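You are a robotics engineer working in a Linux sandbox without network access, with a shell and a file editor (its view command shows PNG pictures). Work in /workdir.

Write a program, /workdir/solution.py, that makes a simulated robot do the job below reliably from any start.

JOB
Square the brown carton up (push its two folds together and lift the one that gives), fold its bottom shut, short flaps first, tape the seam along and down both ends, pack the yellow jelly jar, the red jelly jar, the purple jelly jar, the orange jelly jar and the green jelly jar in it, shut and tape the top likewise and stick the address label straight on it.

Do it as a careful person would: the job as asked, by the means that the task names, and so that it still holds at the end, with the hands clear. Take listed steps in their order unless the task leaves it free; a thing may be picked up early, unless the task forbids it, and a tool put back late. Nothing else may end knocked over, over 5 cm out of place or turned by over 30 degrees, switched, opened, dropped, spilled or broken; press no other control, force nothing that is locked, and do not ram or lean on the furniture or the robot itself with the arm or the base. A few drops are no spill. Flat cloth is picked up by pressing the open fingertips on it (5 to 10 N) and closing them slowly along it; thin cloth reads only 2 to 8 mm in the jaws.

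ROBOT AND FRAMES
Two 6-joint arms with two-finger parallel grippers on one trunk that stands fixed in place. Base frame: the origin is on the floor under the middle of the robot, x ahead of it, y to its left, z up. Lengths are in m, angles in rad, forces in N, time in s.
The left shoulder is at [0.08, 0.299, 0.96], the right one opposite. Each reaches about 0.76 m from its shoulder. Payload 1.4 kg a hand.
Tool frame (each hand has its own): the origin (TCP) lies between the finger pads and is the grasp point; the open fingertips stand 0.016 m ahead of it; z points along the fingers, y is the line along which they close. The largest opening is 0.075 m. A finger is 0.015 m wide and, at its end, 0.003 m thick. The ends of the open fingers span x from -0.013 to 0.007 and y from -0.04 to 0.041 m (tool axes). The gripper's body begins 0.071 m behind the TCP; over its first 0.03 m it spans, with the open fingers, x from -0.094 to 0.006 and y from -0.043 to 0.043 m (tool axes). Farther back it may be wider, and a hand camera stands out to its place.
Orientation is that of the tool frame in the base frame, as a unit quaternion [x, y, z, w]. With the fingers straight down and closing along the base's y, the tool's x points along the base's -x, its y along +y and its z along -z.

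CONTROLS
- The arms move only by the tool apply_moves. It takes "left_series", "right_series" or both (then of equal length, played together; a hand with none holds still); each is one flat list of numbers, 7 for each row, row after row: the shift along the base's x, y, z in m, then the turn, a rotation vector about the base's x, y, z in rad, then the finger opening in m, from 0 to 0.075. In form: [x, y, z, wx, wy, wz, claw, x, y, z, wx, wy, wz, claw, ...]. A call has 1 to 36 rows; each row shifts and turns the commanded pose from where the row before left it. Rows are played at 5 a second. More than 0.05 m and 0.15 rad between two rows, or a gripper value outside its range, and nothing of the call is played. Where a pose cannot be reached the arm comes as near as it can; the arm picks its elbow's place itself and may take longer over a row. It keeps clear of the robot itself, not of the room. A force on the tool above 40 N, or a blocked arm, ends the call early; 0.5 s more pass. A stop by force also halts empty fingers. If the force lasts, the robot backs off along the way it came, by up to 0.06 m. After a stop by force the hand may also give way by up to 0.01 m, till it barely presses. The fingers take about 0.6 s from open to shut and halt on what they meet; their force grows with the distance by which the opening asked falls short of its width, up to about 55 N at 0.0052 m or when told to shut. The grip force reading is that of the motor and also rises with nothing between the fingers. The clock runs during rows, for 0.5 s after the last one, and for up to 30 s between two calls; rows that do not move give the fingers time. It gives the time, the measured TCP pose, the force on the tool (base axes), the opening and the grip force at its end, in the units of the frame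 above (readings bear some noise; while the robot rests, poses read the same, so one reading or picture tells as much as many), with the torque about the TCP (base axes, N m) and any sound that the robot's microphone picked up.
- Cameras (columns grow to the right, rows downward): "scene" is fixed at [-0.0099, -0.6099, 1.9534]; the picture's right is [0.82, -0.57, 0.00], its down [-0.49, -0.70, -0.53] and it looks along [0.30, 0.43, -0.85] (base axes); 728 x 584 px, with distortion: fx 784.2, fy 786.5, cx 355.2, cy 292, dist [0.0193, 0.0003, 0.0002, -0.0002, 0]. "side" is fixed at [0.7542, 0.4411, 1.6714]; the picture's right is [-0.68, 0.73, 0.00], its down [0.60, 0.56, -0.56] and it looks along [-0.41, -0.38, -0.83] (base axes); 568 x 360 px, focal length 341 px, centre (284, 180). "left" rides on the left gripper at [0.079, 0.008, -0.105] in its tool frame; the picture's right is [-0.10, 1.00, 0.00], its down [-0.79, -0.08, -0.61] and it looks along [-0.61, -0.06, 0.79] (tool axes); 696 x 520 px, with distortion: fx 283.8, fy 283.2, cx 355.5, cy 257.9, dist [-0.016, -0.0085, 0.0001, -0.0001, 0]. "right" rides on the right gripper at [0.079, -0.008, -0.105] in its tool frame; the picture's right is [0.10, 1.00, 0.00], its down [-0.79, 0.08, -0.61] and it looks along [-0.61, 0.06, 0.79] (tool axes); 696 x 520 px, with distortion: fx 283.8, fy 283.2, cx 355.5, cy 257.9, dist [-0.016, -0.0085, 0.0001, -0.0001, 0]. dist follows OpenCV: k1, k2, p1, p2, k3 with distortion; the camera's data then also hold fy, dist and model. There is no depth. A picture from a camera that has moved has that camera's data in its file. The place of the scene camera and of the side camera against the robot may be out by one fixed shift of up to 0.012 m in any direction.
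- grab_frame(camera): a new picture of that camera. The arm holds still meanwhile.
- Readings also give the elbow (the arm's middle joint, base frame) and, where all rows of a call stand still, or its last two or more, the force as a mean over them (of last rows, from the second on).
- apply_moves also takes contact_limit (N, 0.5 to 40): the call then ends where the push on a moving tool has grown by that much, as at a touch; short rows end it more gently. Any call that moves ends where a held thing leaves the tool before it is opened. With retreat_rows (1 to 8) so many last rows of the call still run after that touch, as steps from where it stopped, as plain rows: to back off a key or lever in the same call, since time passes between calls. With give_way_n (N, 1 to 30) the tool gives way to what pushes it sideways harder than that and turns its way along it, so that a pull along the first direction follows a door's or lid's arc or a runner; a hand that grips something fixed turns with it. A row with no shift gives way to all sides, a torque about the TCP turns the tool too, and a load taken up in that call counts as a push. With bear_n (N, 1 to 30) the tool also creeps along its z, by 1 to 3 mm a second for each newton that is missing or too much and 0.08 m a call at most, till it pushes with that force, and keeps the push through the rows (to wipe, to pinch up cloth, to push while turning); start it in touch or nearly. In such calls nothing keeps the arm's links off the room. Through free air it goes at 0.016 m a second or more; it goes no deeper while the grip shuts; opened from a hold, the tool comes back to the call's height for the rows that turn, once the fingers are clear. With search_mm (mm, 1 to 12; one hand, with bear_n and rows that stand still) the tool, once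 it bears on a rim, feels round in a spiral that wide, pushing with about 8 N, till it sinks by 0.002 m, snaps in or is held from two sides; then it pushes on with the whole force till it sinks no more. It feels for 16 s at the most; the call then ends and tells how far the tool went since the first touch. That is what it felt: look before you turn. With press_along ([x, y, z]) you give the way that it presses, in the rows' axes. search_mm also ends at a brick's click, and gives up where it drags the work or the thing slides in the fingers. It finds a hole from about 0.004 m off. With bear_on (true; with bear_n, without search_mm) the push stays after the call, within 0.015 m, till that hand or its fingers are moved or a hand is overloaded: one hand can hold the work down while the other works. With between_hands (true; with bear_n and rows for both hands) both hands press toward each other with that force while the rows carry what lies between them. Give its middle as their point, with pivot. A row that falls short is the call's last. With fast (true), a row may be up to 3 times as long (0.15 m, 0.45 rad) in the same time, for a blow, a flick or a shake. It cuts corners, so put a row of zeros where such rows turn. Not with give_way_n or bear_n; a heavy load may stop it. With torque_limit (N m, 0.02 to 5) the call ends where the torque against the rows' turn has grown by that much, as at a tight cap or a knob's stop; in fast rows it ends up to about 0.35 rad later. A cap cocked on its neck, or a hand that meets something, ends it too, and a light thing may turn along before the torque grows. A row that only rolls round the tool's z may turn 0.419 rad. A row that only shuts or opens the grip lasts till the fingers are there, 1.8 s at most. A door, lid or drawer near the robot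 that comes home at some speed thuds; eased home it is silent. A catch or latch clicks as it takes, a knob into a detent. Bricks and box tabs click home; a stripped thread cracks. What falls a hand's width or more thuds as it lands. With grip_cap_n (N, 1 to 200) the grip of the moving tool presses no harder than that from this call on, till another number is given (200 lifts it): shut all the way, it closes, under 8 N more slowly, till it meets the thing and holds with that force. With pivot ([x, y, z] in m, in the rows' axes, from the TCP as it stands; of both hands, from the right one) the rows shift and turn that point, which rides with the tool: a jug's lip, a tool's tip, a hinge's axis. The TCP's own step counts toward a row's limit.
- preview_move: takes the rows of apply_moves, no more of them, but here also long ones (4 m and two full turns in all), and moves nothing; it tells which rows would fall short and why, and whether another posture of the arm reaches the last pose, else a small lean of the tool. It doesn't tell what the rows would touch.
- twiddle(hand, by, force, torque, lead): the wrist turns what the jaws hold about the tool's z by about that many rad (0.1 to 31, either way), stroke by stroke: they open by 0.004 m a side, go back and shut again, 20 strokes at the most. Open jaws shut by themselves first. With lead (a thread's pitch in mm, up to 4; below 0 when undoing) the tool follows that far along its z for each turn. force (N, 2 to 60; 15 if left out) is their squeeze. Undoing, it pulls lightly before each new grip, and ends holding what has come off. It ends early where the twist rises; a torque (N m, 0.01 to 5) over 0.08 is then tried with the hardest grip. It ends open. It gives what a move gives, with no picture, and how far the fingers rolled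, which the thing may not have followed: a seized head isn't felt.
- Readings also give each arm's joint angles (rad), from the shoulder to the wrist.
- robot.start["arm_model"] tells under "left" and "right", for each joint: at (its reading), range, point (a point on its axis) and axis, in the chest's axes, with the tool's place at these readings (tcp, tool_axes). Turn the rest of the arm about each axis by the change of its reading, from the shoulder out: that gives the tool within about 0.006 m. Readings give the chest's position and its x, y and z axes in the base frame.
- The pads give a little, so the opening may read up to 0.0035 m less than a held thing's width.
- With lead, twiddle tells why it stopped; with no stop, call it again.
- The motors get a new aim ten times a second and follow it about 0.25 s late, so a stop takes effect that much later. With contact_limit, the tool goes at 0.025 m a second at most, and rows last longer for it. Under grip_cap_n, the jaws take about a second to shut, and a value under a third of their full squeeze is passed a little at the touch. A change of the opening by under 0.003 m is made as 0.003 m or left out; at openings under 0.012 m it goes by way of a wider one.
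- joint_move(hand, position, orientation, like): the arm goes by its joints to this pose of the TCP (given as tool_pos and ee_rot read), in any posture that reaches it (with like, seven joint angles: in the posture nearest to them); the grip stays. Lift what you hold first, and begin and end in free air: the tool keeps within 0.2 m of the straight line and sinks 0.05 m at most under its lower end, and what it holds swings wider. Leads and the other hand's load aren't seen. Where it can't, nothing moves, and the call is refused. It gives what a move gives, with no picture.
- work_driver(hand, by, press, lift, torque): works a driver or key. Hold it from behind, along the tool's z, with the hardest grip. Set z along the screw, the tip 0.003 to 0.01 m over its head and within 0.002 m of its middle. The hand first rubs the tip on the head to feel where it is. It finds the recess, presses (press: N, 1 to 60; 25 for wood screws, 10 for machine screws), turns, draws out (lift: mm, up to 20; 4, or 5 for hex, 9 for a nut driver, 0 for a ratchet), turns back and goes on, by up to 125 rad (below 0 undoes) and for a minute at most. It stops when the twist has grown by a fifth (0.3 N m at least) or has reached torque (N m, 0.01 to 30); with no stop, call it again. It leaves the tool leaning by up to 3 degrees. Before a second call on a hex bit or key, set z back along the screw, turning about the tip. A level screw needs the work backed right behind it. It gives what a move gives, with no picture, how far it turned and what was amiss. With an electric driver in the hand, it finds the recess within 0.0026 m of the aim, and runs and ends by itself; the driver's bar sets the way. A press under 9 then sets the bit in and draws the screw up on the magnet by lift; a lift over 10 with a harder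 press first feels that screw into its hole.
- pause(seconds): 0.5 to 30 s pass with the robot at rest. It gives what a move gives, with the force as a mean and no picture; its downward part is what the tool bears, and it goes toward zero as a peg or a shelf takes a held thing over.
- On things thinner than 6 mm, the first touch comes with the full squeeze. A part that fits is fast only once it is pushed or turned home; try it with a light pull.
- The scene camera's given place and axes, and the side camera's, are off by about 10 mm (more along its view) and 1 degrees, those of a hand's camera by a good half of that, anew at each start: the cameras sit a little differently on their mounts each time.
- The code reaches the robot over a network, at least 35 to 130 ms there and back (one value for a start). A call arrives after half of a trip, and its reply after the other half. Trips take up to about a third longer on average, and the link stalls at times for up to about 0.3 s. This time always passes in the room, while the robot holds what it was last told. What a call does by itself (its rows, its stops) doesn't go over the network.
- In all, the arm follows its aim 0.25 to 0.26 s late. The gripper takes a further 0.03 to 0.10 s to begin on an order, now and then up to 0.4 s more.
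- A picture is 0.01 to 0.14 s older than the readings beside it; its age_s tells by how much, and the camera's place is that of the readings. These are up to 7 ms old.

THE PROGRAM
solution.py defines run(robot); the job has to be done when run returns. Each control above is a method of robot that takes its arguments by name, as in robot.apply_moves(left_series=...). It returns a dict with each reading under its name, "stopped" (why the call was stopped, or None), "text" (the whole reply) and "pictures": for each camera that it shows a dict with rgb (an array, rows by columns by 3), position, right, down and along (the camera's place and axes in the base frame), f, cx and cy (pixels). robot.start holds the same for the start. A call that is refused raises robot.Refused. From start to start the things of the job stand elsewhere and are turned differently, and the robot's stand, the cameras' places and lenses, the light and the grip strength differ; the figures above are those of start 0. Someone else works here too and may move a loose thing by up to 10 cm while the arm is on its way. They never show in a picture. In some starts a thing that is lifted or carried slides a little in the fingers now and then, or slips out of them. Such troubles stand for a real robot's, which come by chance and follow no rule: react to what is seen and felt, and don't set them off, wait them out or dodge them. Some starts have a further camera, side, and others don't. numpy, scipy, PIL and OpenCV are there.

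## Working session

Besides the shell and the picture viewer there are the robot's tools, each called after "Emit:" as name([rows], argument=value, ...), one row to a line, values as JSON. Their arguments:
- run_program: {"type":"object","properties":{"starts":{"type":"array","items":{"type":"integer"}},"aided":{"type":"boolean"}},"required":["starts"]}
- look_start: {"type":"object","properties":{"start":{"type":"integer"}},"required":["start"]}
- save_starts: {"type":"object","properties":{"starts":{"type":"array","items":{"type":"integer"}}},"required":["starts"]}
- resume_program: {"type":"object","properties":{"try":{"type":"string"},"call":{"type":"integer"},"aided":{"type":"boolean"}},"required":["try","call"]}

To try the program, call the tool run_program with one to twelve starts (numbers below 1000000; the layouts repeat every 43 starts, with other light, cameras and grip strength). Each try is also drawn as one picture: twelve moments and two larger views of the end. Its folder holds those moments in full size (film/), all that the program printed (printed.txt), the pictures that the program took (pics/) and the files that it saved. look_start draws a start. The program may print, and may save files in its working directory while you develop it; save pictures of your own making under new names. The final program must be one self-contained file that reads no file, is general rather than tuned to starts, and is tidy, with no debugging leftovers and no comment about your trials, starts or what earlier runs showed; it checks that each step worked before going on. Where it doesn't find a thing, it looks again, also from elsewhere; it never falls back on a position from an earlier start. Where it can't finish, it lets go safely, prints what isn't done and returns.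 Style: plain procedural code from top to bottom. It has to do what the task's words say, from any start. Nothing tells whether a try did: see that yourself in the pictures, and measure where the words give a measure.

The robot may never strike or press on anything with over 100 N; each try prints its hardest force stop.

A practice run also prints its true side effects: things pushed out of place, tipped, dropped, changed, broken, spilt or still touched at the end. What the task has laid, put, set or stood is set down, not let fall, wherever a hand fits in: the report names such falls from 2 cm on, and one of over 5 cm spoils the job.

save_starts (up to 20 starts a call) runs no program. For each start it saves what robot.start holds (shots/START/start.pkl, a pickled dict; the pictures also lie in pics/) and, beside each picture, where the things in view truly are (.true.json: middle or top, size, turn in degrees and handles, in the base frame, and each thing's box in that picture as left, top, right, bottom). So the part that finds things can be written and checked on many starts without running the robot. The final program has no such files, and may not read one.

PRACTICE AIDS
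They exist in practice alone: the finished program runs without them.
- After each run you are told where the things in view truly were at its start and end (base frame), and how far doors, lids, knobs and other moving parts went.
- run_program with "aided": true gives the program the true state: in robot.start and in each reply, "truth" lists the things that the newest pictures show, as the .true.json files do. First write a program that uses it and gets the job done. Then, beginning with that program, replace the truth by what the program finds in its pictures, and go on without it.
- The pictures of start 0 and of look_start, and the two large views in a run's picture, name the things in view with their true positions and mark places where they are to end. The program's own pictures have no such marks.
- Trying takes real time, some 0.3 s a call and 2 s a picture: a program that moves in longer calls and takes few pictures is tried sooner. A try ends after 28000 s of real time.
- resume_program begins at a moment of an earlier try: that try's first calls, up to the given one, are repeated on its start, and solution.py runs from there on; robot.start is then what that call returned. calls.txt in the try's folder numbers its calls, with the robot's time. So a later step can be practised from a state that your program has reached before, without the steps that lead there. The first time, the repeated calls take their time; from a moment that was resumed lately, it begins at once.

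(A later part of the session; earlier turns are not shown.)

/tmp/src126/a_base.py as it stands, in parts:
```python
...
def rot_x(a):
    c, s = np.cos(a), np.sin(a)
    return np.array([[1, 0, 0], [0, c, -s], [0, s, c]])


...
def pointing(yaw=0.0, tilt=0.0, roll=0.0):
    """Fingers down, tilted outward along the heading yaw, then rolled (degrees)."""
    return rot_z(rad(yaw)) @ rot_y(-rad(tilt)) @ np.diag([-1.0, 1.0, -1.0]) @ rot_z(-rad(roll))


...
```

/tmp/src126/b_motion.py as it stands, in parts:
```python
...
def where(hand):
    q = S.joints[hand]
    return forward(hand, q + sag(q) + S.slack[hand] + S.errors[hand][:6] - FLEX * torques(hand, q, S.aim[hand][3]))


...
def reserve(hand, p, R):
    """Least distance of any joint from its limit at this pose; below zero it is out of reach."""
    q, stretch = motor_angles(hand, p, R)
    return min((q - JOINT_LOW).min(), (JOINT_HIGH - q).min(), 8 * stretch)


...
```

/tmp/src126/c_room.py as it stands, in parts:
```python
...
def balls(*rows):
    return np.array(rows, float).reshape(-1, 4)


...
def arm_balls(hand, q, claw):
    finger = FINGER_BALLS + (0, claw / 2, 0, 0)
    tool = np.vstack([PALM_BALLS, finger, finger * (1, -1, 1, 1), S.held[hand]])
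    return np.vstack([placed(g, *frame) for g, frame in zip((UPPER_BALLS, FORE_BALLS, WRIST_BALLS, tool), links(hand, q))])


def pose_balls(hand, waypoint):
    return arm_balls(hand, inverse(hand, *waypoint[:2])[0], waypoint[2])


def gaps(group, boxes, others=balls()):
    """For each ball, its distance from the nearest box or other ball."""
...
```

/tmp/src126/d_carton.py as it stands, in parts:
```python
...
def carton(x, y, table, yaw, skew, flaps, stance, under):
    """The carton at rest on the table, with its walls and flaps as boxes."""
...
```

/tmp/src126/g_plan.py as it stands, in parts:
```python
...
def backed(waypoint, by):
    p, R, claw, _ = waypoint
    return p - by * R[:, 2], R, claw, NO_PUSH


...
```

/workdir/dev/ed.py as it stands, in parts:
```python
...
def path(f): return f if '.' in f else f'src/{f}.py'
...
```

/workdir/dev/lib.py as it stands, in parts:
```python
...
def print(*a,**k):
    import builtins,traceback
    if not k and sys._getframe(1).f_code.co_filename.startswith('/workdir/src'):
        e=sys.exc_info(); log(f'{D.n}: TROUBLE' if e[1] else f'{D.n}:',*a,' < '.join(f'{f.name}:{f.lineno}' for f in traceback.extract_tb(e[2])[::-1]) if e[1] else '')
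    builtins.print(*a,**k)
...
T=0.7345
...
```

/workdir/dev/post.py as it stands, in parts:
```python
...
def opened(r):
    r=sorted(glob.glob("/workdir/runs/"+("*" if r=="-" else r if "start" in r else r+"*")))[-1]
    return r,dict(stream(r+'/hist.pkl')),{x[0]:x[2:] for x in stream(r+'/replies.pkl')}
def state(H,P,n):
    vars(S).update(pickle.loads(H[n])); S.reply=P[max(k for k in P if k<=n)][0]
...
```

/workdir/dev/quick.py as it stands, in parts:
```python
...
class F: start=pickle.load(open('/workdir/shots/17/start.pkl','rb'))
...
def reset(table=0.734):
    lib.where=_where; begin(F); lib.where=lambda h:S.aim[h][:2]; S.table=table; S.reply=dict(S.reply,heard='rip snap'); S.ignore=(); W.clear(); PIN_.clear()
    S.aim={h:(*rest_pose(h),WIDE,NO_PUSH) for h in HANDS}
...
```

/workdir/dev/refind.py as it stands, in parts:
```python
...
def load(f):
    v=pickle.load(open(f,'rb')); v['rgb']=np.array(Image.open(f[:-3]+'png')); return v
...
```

```bash
cd /workdir && cat src/n_jars.py; for r in runs/12[56]_*; do echo -n "$r: "; grep -B40 -E "STEP (3|10)" $r/log.txt | grep -E "carton|see" | tail -2 | cut -c1-150 | tr '\n' '|'; echo; done | head -4
```

```text
# ---------------------------------------------------------------- the jars

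# For each hand, the places in the carton that it can fill: u, w, and the hand's heading and tilt there.
SLOTS = {LEFT: [(-0.075, -0.014, 0, -12), (0.075, -0.014, 180, -12), (0.0, -0.016, 0, -6)],
         RIGHT: [(0.039, 0.042, -100, -12), (-0.039, 0.042, -90, -12), (0.0, -0.042, 75, -12)]}
PACKING_TILT, FLOOR, TIGHT = -12, 2 * CARD, -0.5


def jar_grip(p, heading, tilt, claw=0.07):
    """From above the fingers hold the lid; from the side they reach farther round the jar."""
    R, height, short = pointing(heading, tilt), np.interp(tilt, (20, 60), (0.057, 0.047)), np.interp(tilt, (15, 45), (0.008, 0))
    return p + height * EZ - short * R[:, 2] + 0.003 * R[:, 0], R, claw, NO_PUSH


def jar_heading(hand, name, p, tilt, packing=False):
    """The hand's heading for a jar that stands at p, and how well it fits, now or when the carton stands ready for packing."""
    outward = np.degrees(np.arctan2(*(p - ARM_BASE[hand])[1::-1]))
    boxes = thing_boxes(name) + (upright(WORKING_PLACES[0]).boxes if packing and S.box.stance == LYING else S.box.boxes)
    return choose([outward + a * s for a in (0, 20, 40, 60, 75, 90, 100, 108) for s in (1, -1)],
                  lambda heading: spare(hand, [jar_grip(p, heading, tilt)], boxes, back=0.05), 0.7)


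def holds_jar(hand):
    return holds(hand, 0.04, 0.053)


def check_jar(hand):
    if not holds_jar(hand):
        raise Trouble(f"the {hand} hand has no hold of the jar")


def take_jar(hand, name, tilt):
    def grip_on(jar):
        heading, fit = jar_heading(hand, name, jar.p, tilt)
        if fit < TIGHT:
            raise Trouble(f"the {name} jar cannot be gripped")
        return jar_grip(jar.p, heading, tilt)

    goal = approach(hand, name, grip_on, 0.07)
    move(hand, backed(goal, 0.03), speed=0.1)
    settle(hand, within=0.003)
    move(hand, goal, speed=0.06)
    settle(hand)
    close(hand)
    check_jar(hand)
    (place, R), p, axes = where(hand), S.things[name].p, goal[1] @ pointing(0, tilt).T
    hold(hand, name, p + axes[:, 1] * (axes[:, 1] @ (place - p)), axes)
    move(hand, *[bring(hand, held_pose(hand)[0] + z * EZ, axes) for z in (0.02, 0.06, 0.1)], speed=0.12)
    check_jar(hand)


def carry_jar(hand, p, R):
    travel(hand, bring(hand, p, R))
    check_jar(hand)


def stand_jar(hand, spot):
    """Sets the jar down on the table."""
    tilt = np.degrees(np.arctan2(S.grip[hand].R[2, 0], -S.grip[hand].R[2, 2]))
    R = rot_z(rad(jar_heading(hand, S.grip[hand].name, spot, tilt)[0]))
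    carry_jar(hand, spot + 0.1 * EZ, R)
    set_down(hand, spot, R, 0.07)
    move(hand, backed(S.aim[hand], 0.07), speed=0.1)


def hands_for(name):
    return sorted(HANDS, key=lambda hand: -SIDE[hand] * S.things[name].p[1])


def in_the_way(p):
    """Whether a jar there hinders opening the carton or turning it over."""
    if S.box.under > 45:
        return False
    swept = [box for skew in (2, OVERBEND) for box in lying(ground(S.box), skew).boxes]
    return (p[0] < 0.58 and -0.23 < p[1] < 0.3) or (p[0] < 0.61 and abs(p[1]) < 0.2) or room_round(p, swept) < 0.03


def room_round(p, boxes):
    return gaps(balls((*p + 0.03 * EZ, JAR_RADIUS)), boxes)[0]


def fetching(hand, name, packing=False):
    """The hand's tilt for taking the jar from where it stands, and how well it fits."""
    return choose(range(0, 60, 4), lambda tilt: jar_heading(hand, name, S.things[name].p, tilt, packing)[1], 0.7)


def parking(hand, name):
    """The hand's tilt for moving the jar, a spot for it, and how well both fit."""
    def room(spot):
        return min(room_round(spot, thing_boxes(name) + S.box.boxes), room_round(spot, S.things[GUN].boxes) - 0.03)

    p, (tilt, fit) = S.things[name].p, fetching(hand, name)
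    spots = [vec(x, y * SIDE[hand], S.table) for x in (0.37, 0.395, 0.42, 0.445, 0.47) for y in np.arange(S.reach[hand], 0.2, -0.02)]
    spots = sorted((s for s in spots if room(s) > 0.015 and not in_the_way(s)), key=lambda s: 0.1 * np.linalg.norm(s - p) - min(room(s), 0.05))
    spot, fit_there = choose(spots * int(fit > TIGHT), lambda s: min(jar_heading(hand, name, s, tilt)[1], jar_heading(hand, name, s, PACKING_TILT, True)[1]), 0.7)
    return tilt, spot, min(fit, fit_there)


def park_jar(name):
    """Stands the jar where it is out of the way and can be gripped for packing."""
    hand, fit = choose(hands_for(name), lambda h: parking(h, name)[2], 0.5)
    if fit < TIGHT:
        raise Trouble(f"the {name} jar cannot be moved")
    tilt, spot, _ = parking(hand, name)
    note("park", name, hand, tilt, spot, fit)
    take_jar(hand, name, tilt)
    stand_jar(hand, spot)
    rest(hand)


def packing_hand(name):
    """The hand that can grip the jar for packing and has a slot left, or None."""
    for hand in hands_for(name):
        if len(S.packed[hand]) < 3 and jar_heading(hand, name, S.things[name].p, PACKING_TILT)[1] > 0.5:
            return hand
    return None


def clear_the_way():
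    """Moves the jars that are in the carton's way, or would be out of reach behind it."""
    for name in sorted(JARS, key=lambda n: S.things[n].p[0]):
        if in_the_way(S.things[name].p) or all(fetching(hand, name, True)[1] < 0.5 for hand in hands_for(name)):
            park_jar(name)


def pack_jar(name):
    """Lowers the jar into the carton, over the middle at first and then into its slot."""
    def over_slot(height, inward):
        place = vec(u, w, height - WALL - CARD) - inward * unit((u, 2 * w, 0))
        return S.box.middle + S.box.axes @ place, S.box.axes @ rot_z(rad(heading))

    if name not in S.things:
        seek(name)
    if not packing_hand(name):
        park_jar(name)
    hand = packing_hand(name)
    u, w, heading, tilt = SLOTS[hand][len(S.packed[hand])]
    take_jar(hand, name, tilt)
    carry_jar(hand, *over_slot(0.2, 0.02))
    see_carton(0.005, 2)
    way = [reachable(hand, bring(hand, *over_slot(*step))) for step in ((0.2, 0.02), (0.15, 0.02), (0.11, 0.015), (0.085, 0.005), (0.05, 0.002))]
    for stretch in (way[:2], way[2:4], way[4:]):
        move(hand, *stretch, speed=0.08)
        settle(hand, within=0.003, most=3)
        note("in", miss(hand)[:3] * 1000, herr(name, *held_pose(hand)), terr(S.box))
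        if not holds_jar(hand) or np.linalg.norm(miss(hand)[:3]) > 0.012:
            raise Trouble(f"the {name} jar does not go in")
    set_down(hand, *over_slot(FLOOR, 0), 0.056)
    S.packed[hand].append(name)
    del S.things[name]
    move(hand, *[(p, R, 0.056, NO_PUSH) for p, R, _, _ in way[::-1][:-1]], speed=0.12)
    rest(hand)
runs/125_start0: 327: see 0.66 (0.424,0.027) t0 y-119 s89 [90 90 88 89] | err[-1 0 1] y-0.3 s0 t90 fb90 lb90 rb90 rw88|327: STEP 3 turning the carton over 574 1681|
runs/125_start1: 391: see 0.63 (0.419,0.028) t0 y-117 s88 [90 90 84 91] | err[0 1 1] y-0.0 s-0 t90 fb90 lb90 rb90 rw88|391: STEP 3 turning the carton over 704 2021|
runs/125_start12: 431: see 0.65 (0.416,0.025) t0 y-117 s88 [90 90 86 91] | err[0 -1 1] y-0.6 s-0 t90 fb90 lb90 rb90 rw88|431: STEP 3 turning the carton over 760 2310|
runs/125_start19: 
```

```bash
cd /workdir && for r in runs/12[56]_*; do echo -n "${r#runs/}: "; for s in 3 10; do grep -B40 -E "STEP $s " $r/log.txt | grep -E ": see " | tail -1 | awk '{printf "%s %s %s  ", $4,$6,$7}'; done; grep -A400 "STEP 10 " $r/log.txt | grep ": see " | sed -n 2,4p | awk '{printf "| %s %s ", $4,$6}'; echo; done
cat > /tmp/m2.py <<'E'
import sys; sys.path.insert(0,'/workdir/dev')
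from lib import *
a,b=pickle.load(open('/tmp/meet.pkl','rb'))
S.held={h:balls() for h in HANDS}
for k,q,c,why in a:
    if 'body' in why:
        o=[]
        for h in HANDS:
            g=arm_balls(h,q[h],c[h])
            for i,B in enumerate(ROBOT_BOXES):
                d=gaps(g,[B]); j=d.argmin()
                if d[j]<0.06: o.append(f'{h[0]} box{i} ball{j} {g[j].round(3)} {d[j]*1000:.0f}')
        print(k[:3],o,why[:130])
print(len(b))
r=[]
for k,q,c in b:
    for h in HANDS:
        g=arm_balls(h,q[h],c[h])
        for i,B in enumerate(ROBOT_BOXES):
            d=gaps(g,[B]); j=d.argmin(); r.append((round(d[j]*1000),i,j,k[:3],h,g[j].round(3)))
for i in (0,1):
  for x in sorted([x for x in r if x[1]==i],key=lambda x:x[0])[:60:5]: print(x)
E
python3 /tmp/m2.py
```

```text
125_start0: (0.424,0.027) y-119 s89  
125_start1: (0.419,0.028) y-117 s88  
125_start12: (0.416,0.025) y-117 s88  
125_start19: 
125_start21: (0.396,-0.001) y-113 s87  
125_start29: 
125_start3: (0.424,0.033) y-119 s88  
125_start35: (0.406,0.020) y-115 s88  
125_start38: (0.421,0.022) y-117 s88  
125_start5: (0.418,0.028) y-118 s88  
125_start60: (0.423,0.022) y-119 s88  
125_start8: (0.420,0.028) y-116 s88  (0.427,-0.021) y-114 s91  | (0.490,-0.080) y-156 | (0.495,-0.092) y-163 | (0.496,-0.093) y-163 
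126_start45: 
126_start47: (0.418,0.036) y-118 s88  (0.422,0.029) y-119 s91  | (0.483,-0.027) y-158 | (0.481,-0.027) y-157 | (0.481,-0.027) y-158 
126_start49: (0.421,0.024) y-115 s88  
126_start50: (0.420,0.029) y-120 s87  (0.424,0.029) y-118 s89  | (0.488,-0.027) y-157 | (0.488,-0.026) y-157 | (0.486,-0.028) y-158 
126_start52: (0.424,0.028) y-119 s89  
126_start53: (0.413,0.030) y-119 s89  
126_start54: 
126_start56: (0.412,0.031) y-116 s88  (0.428,-0.068) y-114 s91  | (0.491,-0.125) y-155 | (0.495,-0.135) y-161 | (0.495,-0.136) y-162 
126_start62: (0.415,0.031) y-118 s89  (0.431,-0.081) y-114 s90  | (0.494,-0.142) y-158 | (0.494,-0.142) y-158 | (0.494,-0.142) y-158 
126_start66: (0.377,0.063) y-114 s88  
126_start72: 
126_start77: (0.421,0.026) y-118 s89  
('125_start21', 753, 'travel') ['r box0 ball8 [ 0.17  -0.13   0.903  0.04 ] 8', 'r box1 ball2 [ 0.158 -0.172  1.116  0.045] 48'] ["row 5 (row 5: the arm would meet the robot's body; short by 0.004 m and 0.017 rad)"]
('125_start5', 734, 'travel') ['r box0 ball8 [ 0.189 -0.106  0.887  0.04 ] 7', 'r box1 ball2 [ 0.166 -0.161  1.102  0.045] 50'] ["row 4 (row 4: the arm would meet the robot's body; short by 0.005 m and 0.017 rad)"]
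('125_start60', 316, 'travel') [] ["row 6 (row 6: the arm would meet the robot's body; short by 0.009 m and 0.105 rad)"]
('125_start60', 322, 'settle') [] ["row 1 (row 1: the arm would meet the robot's body; short by 0.004 m and 0.017 rad)"]
('126_start66', 346, 'travel') ['r box0 ball24 [ 0.188 -0.125  0.824  0.024] 14', 'r box1 ball21 [ 0.147 -0.139  0.966  0.036] 33'] ["row 22 (row 22: the arm would meet the robot's body; short by 0.019 m and 0.122 rad)"]
('126_start66', 351, 'back_off') ['r box0 ball24 [ 0.188 -0.125  0.824  0.024] 14', 'r box1 ball21 [ 0.146 -0.139  0.966  0.036] 33'] ["row 1 (row 1: the arm would meet the robot's body; short by 0.015 m and 0.0 rad)"]
('126_start66', 361, 'travel') ['r box0 ball24 [ 0.187 -0.127  0.831  0.024] 13', 'r box1 ball21 [ 0.146 -0.147  0.972  0.036] 36'] ["row 24 (row 24: the arm would meet the robot's body; short by 0.015 m and 0.087 rad)"]
17187
(0, 0, np.int64(35), ('126_start66', 389, 'stand_up'), 'right', array([ 0.146, -0.001,  0.876,  0.016]))
(10, 0, np.int64(33), ('126_start66', 385, 'travel'), 'right', array([ 0.157, -0.083,  0.885,  0.016]))
(14, 0, np.int64(8), ('125_start21', 747, 'let_go_of_fl'), 'right', array([ 0.175, -0.14 ,  0.908,  0.04 ]))
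(14, 0, np.int64(24), ('126_start66', 350, 'back_off'), 'right', array([ 0.188, -0.125,  0.824,  0.024]))
(14, 0, np.int64(24), ('126_start66', 371, 'settle'), 'right', array([ 0.188, -0.104,  0.796,  0.024]))
(16, 0, np.int64(25), ('125_start21', 121, 'pin_lip'), 'right', array([ 0.19 , -0.355,  0.865,  0.024]))
(17, 0, np.int64(25), ('125_start21', 113, 'travel'), 'right', array([ 0.19 , -0.355,  0.865,  0.024]))
(18, 0, np.int64(8), ('125_start5', 727, 'ease'), 'right', array([ 0.194, -0.118,  0.897,  0.04 ]))
(19, 0, np.int64(8), ('125_start35', 922, 'ease'), 'right', array([ 0.2  , -0.101,  0.893,  0.04 ]))
(20, 0, np.int64(8), ('125_start35', 917, 'let_go_of_fl'), 'right', array([ 0.2  , -0.101,  0.893,  0.04 ]))
(22, 0, np.int64(8), ('125_start21', 763, 'let_go_of_fl'), 'right', array([ 0.155, -0.138,  0.922,  0.04 ]))
(23, 0, np.int64(8), ('125_start21', 755, 'settle'), 'right', array([ 0.207, -0.123,  0.888,  0.04 ]))
(-58, 1, np.int64(11), ('126_start66', 385, 'travel'), 'right', array([ 0.062, -0.099,  1.034,  0.04 ]))
(-7, 1, np.int64(8), ('124_start35', 508, 'roll'), 'right', array([ 0.109, -0.137,  1.155,  0.04 ]))
(-5, 1, np.int64(8), ('124_start35', 520, 'travel'), 'right', array([ 0.113, -0.13 ,  1.264,  0.04 ]))
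(-2, 1, np.int64(8), ('125_start8', 840, 'settle'), 'right', array([ 0.118, -0.121,  1.072,  0.04 ]))
(-1, 1, np.int64(8), ('126_start53', 263, 'roll'), 'right', array([ 0.116, -0.136,  1.179,  0.04 ]))
(0, 1, np.int64(8), ('126_start53', 258, 'settle'), 'right', array([ 0.11 , -0.146,  1.141,  0.04 ]))
(1, 1, np.int64(8), ('125_start0', 827, 'roll'), 'right', array([ 0.118, -0.136,  1.066,  0.04 ]))
(1, 1, np.int64(8), ('125_start38', 1008, 'settle'), 'right', array([ 0.117, -0.137,  1.066,  0.04 ]))
(2, 1, np.int64(8), ('123_start5', 346, 'back_off'), 'right', array([ 0.111, -0.149,  1.343,  0.04 ]))
(2, 1, np.int64(8), ('124_start35', 512, 'roll'), 'right', array([ 0.122, -0.11 ,  1.193,  0.04 ]))
(2, 1, np.int64(8), ('125_start8', 829, 'roll'), 'right', array([ 0.121, -0.128,  1.083,  0.04 ]))
(3, 1, np.int64(21), ('124_start12', 407, 'calibrate'), 'right', array([ 0.093, -0.157,  1.056,  0.036]))
```

```bash
cd /workdir && cat dev/ang.py | head -30; grep -n "fold 2\|TROUBLE" runs/126_start49/log.txt | cut -c1-160 | head -20
```

```text
"ang.py RUN from to : all hinge angles per call"
import sys; sys.path.insert(0,'/workdir/dev')
from post import *
r,H,P=opened(sys.argv[1]); last=''
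for n in range(int(sys.argv[2]),int(sys.argv[3])+1):
    if n not in P: continue
    s=' '.join(f"{''.join(w[0] for w in t['name'].split()[2:4])}{t['now']:.1f}" for t in P[n][0].get('truth',[]) if 'now' in t and 'carton' in t['name'])
    if s!=last: print(n,P[n][1],s)
    last=s
32:176: TROUBLE shut and tape: the far flap is jammed turn_far_flap:201 < bend_long_flaps:213 < fold_shut:99 < shut_and_tape:110 < persist:59
48:287: fold 2 [ 1.7 -17.7 2.8] bb44 fb90 lb90 rb90 rw89
52:316: fold 2 [-63.4 -4.6 3.2] bb90 fb90 lb90 rb90 rw89
148:723: TROUBLE shut and tape: a flap did not fold fold:54 < fold_near_flap:207 < bend_long_flaps:216 < fold_shut:99 < shut_and_tape:110 < persist:59
151:752: TROUBLE shut and tape: a flap did not fold fold:54 < fold_near_flap:207 < bend_long_flaps:216 < fold_shut:99 < shut_and_tape:110 < persist:59
154:781: TROUBLE shut and tape: a flap did not fold fold:54 < fold_near_flap:207 < bend_long_flaps:216 < fold_shut:99 < shut_and_tape:110 < persist:59
157:809: TROUBLE shut and tape: a flap did not fold fold:54 < fold_near_flap:207 < bend_long_flaps:216 < fold_shut:99 < shut_and_tape:110 < persist:59
160:838: TROUBLE shut and tape: a flap did not fold fold:54 < fold_near_flap:207 < bend_long_flaps:216 < fold_shut:99 < shut_and_tape:110 < persist:59
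```

```bash
cd /workdir && python3 dev/ang.py 126_start49 270 300; echo; grep -n "fold 2" runs/126_start47/log.txt runs/126_start50/log.txt | cut -c1-120; n=$(grep "fold 2" runs/126_start47/log.txt | sed -n 3p | cut -d: -f1); python3 dev/ang.py 126_start47 $((n-16)) $((n+10))
```

```text
270 close fb-1.2 lb97.8 bb-2.0 rb83.6 lw87.4 bw92.6 rw87.4 ft1.4
271 turn_far_fla fb-1.2 lb98.1 rb84.1 bb15.6 rw88.7 lw88.7 bw91.3 ft1.7
272 turn_far_fla fb-1.2 rb85.2 lb98.8 bb35.0 rw90.0 lw90.0 bw90.0 ft1.9
273 turn_far_fla rb87.8 fb-1.2 lb98.0 bb55.3 rw89.3 lw89.3 bw90.7 ft1.6
274 ease rb87.8 fb-1.2 lb95.0 bb55.4 rw89.3 lw89.3 bw90.7 ft0.5
275 bend_long_fl rb87.8 fb-1.2 bb55.5 rw89.2 bw90.7 lb86.9 bt0.4 lw89.2
276 travel rb87.9 fb-1.2 bb55.6 rw89.2 bw90.8 lb86.9 bt0.4 lw89.2
277 fold fb-0.7 rb87.9 bb55.6 rw89.2 bw90.8 lb86.9 lw89.2 bt0.4
278 fold fb23.6 rb88.0 rw89.1 bb56.9 lb87.0 bw90.9 lw89.1 bt0.5
279 fold fb42.0 rb88.1 rw88.9 bb57.1 lb87.3 bw91.1 lw88.9 bt0.5
280 turn_far_fla fb42.8 rb87.5 bb45.3 rw88.9 lb87.3 bw91.1 lw88.9 ft1.2
281 fold fb67.9 rb87.9 bb44.6 lb88.7 rw88.9 bw91.1 lw88.9 ft1.2
282 fold fb90.3 rb90.0 lb90.0 bb44.2 rw88.9 bw91.1 lw88.9 ft1.2
284 settle fb90.3 rb90.0 lb90.0 bb44.2 rw88.9 bw91.1 lw88.9 ft1.1
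285 settle fb90.3 rb90.0 lb90.0 bb44.2 rw88.9 bw91.1 lw88.9 ft0.3
286 settle fb90.3 rb90.0 lb90.0 bb44.3 rw88.8 bw91.2 lw88.8 ft-0.6
287 settle fb90.3 rb90.0 lb90.0 bb44.3 rw88.8 bw91.2 lw88.8 ft-0.9
288 ease fb90.3 rb90.0 lb90.0 bb43.7 rw88.8 bw91.2 lw88.8 ft-1.3
289 let_go_of_fl fb90.3 rb90.0 lb90.0 bb36.9 rw88.8 bw91.2 lw88.8 ft-2.4
290 let_go_of_fl fb90.3 lb90.0 rb90.0 bb31.7 rw88.8 bw91.2 lw88.8 ft-2.9
295 travel fb90.3 lb90.0 rb90.0 bb31.6 bw91.2 lw88.8 rw88.8 ft-3.8
296 fold fb90.3 lb90.0 rb90.0 bb32.0 bw91.2 rw88.8 lw88.8 ft-3.8
297 fold fb90.3 rb90.0 lb90.0 bb45.4 rw88.8 bw91.2 lw88.8 ft-4.1
298 fold fb90.3 rb90.0 bb63.4 lb90.0 rw88.8 bw91.2 lw88.8 ft-4.7
299 fold fb90.3 rb90.0 bb85.5 rw88.8 lb90.0 bw91.2 lw88.8 rt0.7
300 fold fb90.3 rb90.0 bb90.3 rw88.8 lb90.0 bw91.2 lw88.8 rt0.7

runs/126_start47/log.txt:31:194: fold 2 [ 2.7 -17. 3.2] bb44 fb90 ft-4 lb90 rb90 rw88
runs/126_start47/log.txt:35:221: fold 2 [-65.7 -2.6 5.6] bb90 fb90 lb90 rb90 rw88
runs/126_start47/log.txt:136:629: fold 2 [ 2. -23.6 2.6] bb90 bt90 ft44 lt90 rt90 rw88
runs/126_start47/log.txt:140:657: fold 2 [-63.5 -3.9 4.2] bt90 ft90 lt90 rb90 rt90 rw88
runs/126_start50/log.txt:31:199: fold 2 [ 4.3 -19.1 4. ] bb43 fb90 ft-4 lb90 rb90 rw88
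runs/126_start50/log.txt:35:226: fold 2 [-63.3 -3.2 5.2] bb90 fb90 lb90 rb90 rw87
runs/126_start50/log.txt:141:681: fold 2 [ 1.9 -20.9 2.9] bb90 bt90 ft45 lt90 rt90 rw90
runs/126_start50/log.txt:145:713: fold 2 [-63.1 -4.5 3.1] bt90 ft90 lt90 rb90 rt90 rw90
613 turn_far_fla bt-1.2 bw92.2 rt99.0 lt98.8 ft36.8 rw87.8 bb90.0 fb90.0
614 turn_far_fla bt-1.2 rt99.0 bw92.2 ft55.8 lt98.7 rw87.8 bb90.0 fb90.0
615 ease bt-1.2 rt93.9 bw92.2 ft55.9 lt93.8 rw87.8 bb90.0 fb90.0
616 bend_long_fl rt86.0 bt-1.2 rw87.8 ft55.9 lt88.8 bw92.2 fb90.0 bb90.0
617 travel bt-1.2 rt86.0 rw87.8 ft56.0 bw92.2 lt88.8 fb90.0 bb90.0
618 fold bt1.1 rt86.0 rw87.8 ft56.0 bw92.2 lt88.8 fb90.0 bb90.0
619 fold bt21.0 rt86.7 rw88.1 ft56.9 bw91.9 lt88.7 fb90.0 bb90.0
620 fold bt41.7 rt88.1 rw88.1 ft57.1 lt88.6 bw91.9 bb90.0 lw88.1
621 turn_far_fla bt44.1 rt88.2 rw88.1 ft45.2 lt88.2 bw91.9 bb90.0 lw88.1
622 fold bt71.7 rt89.1 ft44.7 lt88.2 bw91.9 rw88.1 bb90.0 lw88.1
623 fold bt90.3 rt90.0 bw91.9 lt90.0 ft44.0 rw88.1 bb90.0 lw88.1
628 settle bt90.3 rt90.0 bw91.9 lt90.0 ft43.9 rw88.1 bb90.0 lw88.1
630 ease bt90.3 rt90.0 bw91.9 lt90.0 ft43.2 rw88.1 bb90.0 lw88.1
631 let_go_of_fl bt90.3 rt90.0 bw91.9 lt90.0 ft35.7 rw88.1 bb90.0 lw88.1
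632 let_go_of_fl bt90.3 bw91.9 lt90.0 rt90.0 ft31.8 bb90.0 rw88.1 lw88.1
637 travel bt90.3 bw91.9 lt90.0 rt90.0 ft31.8 bb90.0 lw88.1 rw88.1
638 fold bt90.3 bw91.9 lt90.0 rt90.0 ft32.1 bb90.0 rw88.1 lw88.1
639 fold bt90.3 rt90.0 bw91.9 lt90.0 ft46.1 bb90.0 rw88.1 lw88.1
```

```bash
cd /workdir && cat > /tmp/g1.py <<'E'
import sys; sys.path.insert(0,'/workdir/dev')
from quick import *
reset(); S.reply=F.start
for place in WORKING_PLACES:
  for under in (90,0):
    S.box=carton(*place[:2],S.table,place[2],88,[0]*4,STANDING,under)
    for u,r,t in ((.094,.05,68),(.088,.052,70),(.098,.05,71),(.102,.05,68),(.102,.055,69),(.1,.055,70)):
        if under==0 and t!=70: continue
        R=pointing(180,t)
        def grip(angle,claw):
            skew=rad(S.box.skew); crease,bent=vec(u+HALF_WIDTH*np.cos(skew),HALF_WIDTH*np.sin(skew)+CARD/2,0),rot_x(rad(angle))
            return at(*crease+bent@(r*EZ+R@TIP),bent@R,claw)
        W_=[backed(grip(0,.04),.05),grip(0,0),grip(28,0),grip(56,0),grip(42,0),backed(grip(42,.02),.07),backed(grip(42,.02),.045)]
        g=[gaps(pose_balls(RIGHT,w),ROBOT_BOXES[:1]).min()*1000 for w in W_]
        rs=[np.degrees(reserve(RIGHT,*w[:2])) for w in W_]
        c=(u+0.071*np.sin(rad(t))-0.094*np.cos(rad(t))-0.107)*1000
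        print(place,under,(u,r,t),'c%.0f'%c,np.round(g).astype(int),np.round(rs).astype(int))
E
python3 /tmp/g1.py
```

```text
(0.42, 0.025, -118) 90 (0.094, 0.05, 68) c18 [144 142 130  53  93  96  92] [36 40 26  2 20  7 11]
(0.42, 0.025, -118) 90 (0.088, 0.052, 70) c16 [144 141 127  52  91  91  88] [35 40 26  1 18  7 12]
(0.42, 0.025, -118) 90 (0.098, 0.05, 71) c28 [144 141 121  48  85  86  83] [33 38 24 -2 16  5 10]
(0.42, 0.025, -118) 90 (0.102, 0.05, 68) c26 [145 142 128  51  91  95  91] [35 39 24  1 19  5 10]
(0.42, 0.025, -118) 90 (0.102, 0.055, 69) c28 [145 142 128  50  90  95  91] [35 39 24  0 18  5  9]
(0.42, 0.025, -118) 90 (0.1, 0.055, 70) c28 [145 142 126  49  89  92  88] [34 38 24 -1 18  5  9]
(0.42, 0.025, -118) 0 (0.088, 0.052, 70) c16 [145 145 145 118 145 139 143] [39 44 32 19 25 15 18]
(0.42, 0.025, -118) 0 (0.1, 0.055, 70) c28 [145 145 145 117 145 136 141] [37 43 30 17 23 14 17]
(0.412, 0.015, -117) 90 (0.094, 0.05, 68) c18 [145 142 128  50  90  96  91] [36 39 24  0 18  5  9]
(0.412, 0.015, -117) 90 (0.088, 0.052, 70) c16 [144 142 125  49  88  91  87] [35 39 24 -1 18  5 10]
(0.412, 0.015, -117) 90 (0.098, 0.05, 71) c28 [144 142 119  45  83  86  83] [33 37 22 -4 15  4  8]
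(0.412, 0.015, -117) 90 (0.102, 0.05, 68) c26 [145 142 126  48  89  96  91] [35 38 22 -1 16  4  8]
(0.412, 0.015, -117) 90 (0.102, 0.055, 69) c28 [145 143 126  48  88  96  91] [35 38 22 -2 16  3  7]
(0.412, 0.015, -117) 90 (0.1, 0.055, 70) c28 [145 142 124  47  87  92  88] [34 37 22 -3 16  3  7]
(0.412, 0.015, -117) 0 (0.088, 0.052, 70) c16 [145 145 145 116 145 137 142] [36 42 30 17 23 14 17]
(0.412, 0.015, -117) 0 (0.1, 0.055, 70) c28 [145 145 144 116 145 134 140] [34 40 29 15 21 13 15]
(0.405, 0.005, -115) 90 (0.094, 0.05, 68) c18 [144 142 129  50  91  97  93] [33 39 23 -1 16  4  8]
(0.405, 0.005, -115) 90 (0.088, 0.052, 70) c16 [144 142 126  49  88  92  89] [32 38 23 -2 17  5  9]
(0.405, 0.005, -115) 90 (0.098, 0.05, 71) c28 [144 142 121  45  84  88  84] [30 37 21 -5 15  3  7]
(0.405, 0.005, -115) 90 (0.102, 0.05, 68) c26 [145 142 128  48  89  97  92] [32 38 22 -2 15  3  7]
(0.405, 0.005, -115) 90 (0.102, 0.055, 69) c28 [145 143 128  48  89  98  92] [31 37 21 -3 14  3  7]
(0.405, 0.005, -115) 90 (0.1, 0.055, 70) c28 [145 142 125  47  87  94  89] [31 37 21 -4 15  3  7]
(0.405, 0.005, -115) 0 (0.088, 0.052, 70) c16 [145 145 145 116 145 136 141] [32 38 30 15 22 14 16]
(0.405, 0.005, -115) 0 (0.1, 0.055, 70) c28 [145 145 144 116 144 134 139] [31 37 28 13 20 13 15]
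(0.4, -0.005, -113) 90 (0.094, 0.05, 68) c18 [144 142 132  51  92 100  95] [30 36 23 -1 16  5  8]
(0.4, -0.005, -113) 90 (0.088, 0.052, 70) c16 [144 142 129  49  90  95  91] [29 35 23 -3 16  5  9]
(0.4, -0.005, -113) 90 (0.098, 0.05, 71) c28 [144 142 124  46  86  91  87] [27 33 21 -5 15  4  7]
(0.4, -0.005, -113) 90 (0.102, 0.05, 68) c26 [144 142 131  49  91 100  95] [29 35 22 -2 14  4  7]
(0.4, -0.005, -113) 90 (0.102, 0.055, 69) c28 [144 143 131  49  91 100  95] [28 34 21 -3 14  4  7]
(0.4, -0.005, -113) 90 (0.1, 0.055, 70) c28 [144 142 128  48  89  97  92] [28 34 21 -4 14  4  7]
(0.4, -0.005, -113) 0 (0.088, 0.052, 70) c16 [145 145 145 117 145 136 141] [29 35 30 14 21 14 16]
(0.4, -0.005, -113) 0 (0.1, 0.055, 70) c28 [145 145 144 117 144 134 139] [28 34 28 12 20 14 15]
```

```bash
cd /workdir && sed -n 1,30p dev/post.py; cat > /tmp/g2.py <<'E'
import sys; sys.path.insert(0,'/workdir/dev')
from post import *
for s in (47,49,50,52,56,62,77):
    r,H,P=opened(f'126_start{s}')
    ns=[n for n in sorted(P) if P[n][1]=='turn_far_fla']
    ends=[n for n in ns if n+1 in P and P[n+1][1]=='ease' and n-1 in ns]
    for n in ends[:4]:
        out=''
        for m in (max(k for k in P if k<n and P[k][1]=='close'),n+2):
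            state(H,P,m)
            p,R=where(RIGHT); A=S.box.axes; pl=(p-S.box.middle)@A; Rl=A.T@R
            cs=[((pl+Rl@(-.094,y,-.042))*1000).round().astype(int) for y in(-.043,.043)]; c=min(cs,key=lambda c:c[2])
            out+=f" tcp{(pl*1000).round().astype(int)} z{Rl[:,2].round(2)} x_u{Rl[0,0]:.2f} y_u{Rl[0,1]:.2f}"
        print(s,n,S.box.under,out,'corner',c,'q',np.degrees(S.joints[RIGHT]).round().astype(int),'off',np.degrees(S.errors[RIGHT][3:6]).round())
E
python3 /tmp/g2.py
```

```text
"post.py RUN(e.g. 105_start17 or - for newest) from to : tips in the carton's frame (mm), miss from aim, forces, truth per call"
import sys; sys.path.insert(0,'/workdir/dev')
from lib import *
def stream(f):
    f=open(f,'rb')
    try:
        while 1: yield pickle.load(f)
    except EOFError: pass
def opened(r):
    r=sorted(glob.glob("/workdir/runs/"+("*" if r=="-" else r if "start" in r else r+"*")))[-1]
    return r,dict(stream(r+'/hist.pkl')),{x[0]:x[2:] for x in stream(r+'/replies.pkl')}
def state(H,P,n):
    vars(S).update(pickle.loads(H[n])); S.reply=P[max(k for k in P if k<=n)][0]
if __name__=='__main__':
    r,H,P=opened(sys.argv[1]); last={}
    for n in range(int(sys.argv[2]),int(sys.argv[3])+1):
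        if n not in P or n not in H: continue
        state(H,P,n); o=f"{n} {P[n][1] if len(P[n])>1 else ''} "; b=ground(S.box) if S.box.stance == LYING and not os.environ.get('B') else S.box
        for h in HANDS:
            p,R=where(h); t=tip_in(b,h); a=(S.aim[h][0]+S.aim[h][1]@TIP-b.middle)@b.axes
            if h not in last or np.linalg.norm(p-last[h])>0.0007: o+=f"{h[0].upper()}{(t*1e3).round().astype(int)} e{((t-a)*1e3).round().astype(int)} r{np.degrees(np.linalg.norm(rotvec(R@S.aim[h][1].T))):.0f} F{(force(h)@b.axes).round().astype(int)} o{opening(h)*1e3:.0f} "
            last[h]=p
        print(' '.join((o+'| '+terr(S.box)+' '+tsum()+(' STOP' if S.reply['stopped'] else '')+' '+str(S.reply.get('heard',''))).split()).replace('[ ','['))
47 179 0  tcp[92 79 53] z[-0.94 -0.01 -0.34] x_u0.34 y_u0.00 tcp[92 33 30] z[-0.94  0.28 -0.2 ] x_u0.35 y_u0.01 corner [ 99 -76  53] q [ 34   5 154 -55  12 -63] off [-4. -1.  4.]
47 614 90  tcp[93 78 50] z[-0.93 -0.   -0.38] x_u0.38 y_u0.00 tcp[93 33 28] z[-0.93  0.3  -0.22] x_u0.37 y_u0.01 corner [ 97 -76  50] q [ 34  28 157 -80   8 -63] off [-4. -1.  4.]
49 176 0  tcp[93 80 52] z[-0.94 -0.01 -0.34] x_u0.34 y_u0.00 tcp[86 43 65] z[-0.96  0.18 -0.21] x_u0.27 y_u-0.03 corner [ 99 -49 127] q [ 28  -7 148 -41  24 -41] off [ 3. -0.  1.]
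49 273 0  tcp[92 81 52] z[-0.94 -0.01 -0.34] x_u0.34 y_u0.00 tcp[92 35 32] z[-0.94  0.28 -0.2 ] x_u0.34 y_u0.01 corner [ 99 -74  54] q [ 32   4 154 -60  16 -62] off [ 3. -0.  1.]
49 717 90  tcp[92 77 51] z[-0.93  0.   -0.37] x_u0.37 y_u0.00 tcp[93 34 31] z[-0.93  0.3  -0.22] x_u0.37 y_u0.01 corner [ 98 -75  55] q [ 35  26 158 -84  10 -60] off [ 3. -0.  1.]
49 746 90  tcp[93 57 45] z[-0.93  0.16 -0.33] x_u0.37 y_u-0.00 tcp[93 36 29] z[-0.93  0.31 -0.22] x_u0.38 y_u0.01 corner [ 97 -73  52] q [ 35  27 157 -85   9 -61] off [ 3. -0.  1.]
50 184 0  tcp[91 78 53] z[-0.94 -0.01 -0.34] x_u0.34 y_u0.00 tcp[91 32 31] z[-0.94  0.29 -0.2 ] x_u0.35 y_u0.00 corner [ 97 -77  54] q [ 33   3 156 -56  10 -55] off [-3. -0. -4.]
50 666 90  tcp[92 76 50] z[-0.93  0.   -0.37] x_u0.37 y_u-0.00 tcp[94 32 28] z[-0.93  0.31 -0.21] x_u0.37 y_u-0.00 corner [ 98 -77  49] q [ 34  29 157 -82   7 -55] off [-3. -0. -4.]
52 210 0  tcp[88 79 52] z[-0.94 -0.01 -0.34] x_u0.34 y_u-0.00 tcp[89 34 29] z[-0.94  0.28 -0.19] x_u0.34 y_u0.00 corner [ 96 -75  51] q [ 34   6 153 -59  11 -62] off [-1.  0.  2.]
52 628 90  tcp[93 78 49] z[-0.93 -0.01 -0.38] x_u0.38 y_u0.00 tcp[95 35 27] z[-0.93  0.3  -0.22] x_u0.37 y_u0.02 corner [100 -74  49] q [ 35  28 156 -81   8 -62] off [-1.  0.  2.]
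52 657 90  tcp[92 56 45] z[-0.93  0.16 -0.34] x_u0.37 y_u-0.00 tcp[92 35 28] z[-0.93  0.3  -0.21] x_u0.37 y_u0.01 corner [ 97 -74  50] q [ 35  29 155 -82   6 -61] off [-1.  0.  2.]
52 686 90  tcp[94 56 45] z[-0.93  0.16 -0.34] x_u0.38 y_u-0.00 tcp[94 35 28] z[-0.93  0.31 -0.22] x_u0.38 y_u0.01 corner [ 98 -74  50] q [ 35  29 155 -81   5 -61] off [-1.  0.  2.]
56 186 0  tcp[92 77 52] z[-0.94 -0.   -0.34] x_u0.34 y_u0.00 tcp[94 33 29] z[-0.94  0.28 -0.2 ] x_u0.35 y_u0.01 corner [101 -76  52] q [ 34   4 155 -59  10 -57] off [ 0.  3. -3.]
56 625 90  tcp[91 72 50] z[-0.93  0.02 -0.37] x_u0.37 y_u0.00 tcp[91 32 28] z[-0.93  0.29 -0.21] x_u0.36 y_u0.01 corner [ 97 -77  50] q [ 35  29 157 -85   8 -57] off [ 0.  3. -3.]
56 654 90  tcp[94 54 45] z[-0.93  0.16 -0.34] x_u0.37 y_u-0.00 tcp[94 35 28] z[-0.93  0.31 -0.21] x_u0.37 y_u-0.00 corner [ 98 -75  50] q [ 34  29 157 -85   9 -57] off [ 0.  3. -3.]
62 241 0  tcp[93 80 54] z[-0.94 -0.02 -0.34] x_u0.34 y_u0.00 tcp[91 30 32] z[-0.94  0.27 -0.2 ] x_u0.34 y_u0.01 corner [100 -79  55] q [ 36   3 155 -55   7 -57] off [-2.  2. -2.]
62 671 90  tcp[93 74 49] z[-0.93  0.   -0.37] x_u0.37 y_u0.01 tcp[93 35 28] z[-0.93  0.3  -0.22] x_u0.37 y_u0.01 corner [ 98 -74  52] q [ 32  27 157 -80  10 -58] off [-2.  2. -2.]
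77 180 0  tcp[91 81 53] z[-0.94 -0.03 -0.34] x_u0.34 y_u0.00 tcp[87 32 34] z[-0.94  0.28 -0.18] x_u0.33 y_u-0.01 corner [ 95 -77  56] q [ 34   4 155 -60  12 -61] off [ 0. -0.  1.]
77 212 0  tcp[88 56 49] z[-0.94  0.14 -0.31] x_u0.34 y_u0.00 tcp[87 32 31] z[-0.94  0.27 -0.2 ] x_u0.34 y_u0.02 corner [ 95 -77  52] q [ 34   5 155 -59  12 -62] off [ 0. -0.  1.]
77 651 90  tcp[92 77 52] z[-0.93 -0.   -0.37] x_u0.37 y_u0.00 tcp[92 32 30] z[-0.93  0.3  -0.22] x_u0.37 y_u0.01 corner [ 97 -77  52] q [ 35  28 156 -83   9 -61] off [ 0. -0.  1.]
77 679 90  tcp[92 55 46] z[-0.93  0.17 -0.34] x_u0.37 y_u0.00 tcp[92 34 30] z[-0.93  0.3  -0.22] x_u0.37 y_u0.02 corner [ 98 -75  52] q [ 35  28 156 -83   8 -61] off [ 0. -0.  1.]
```

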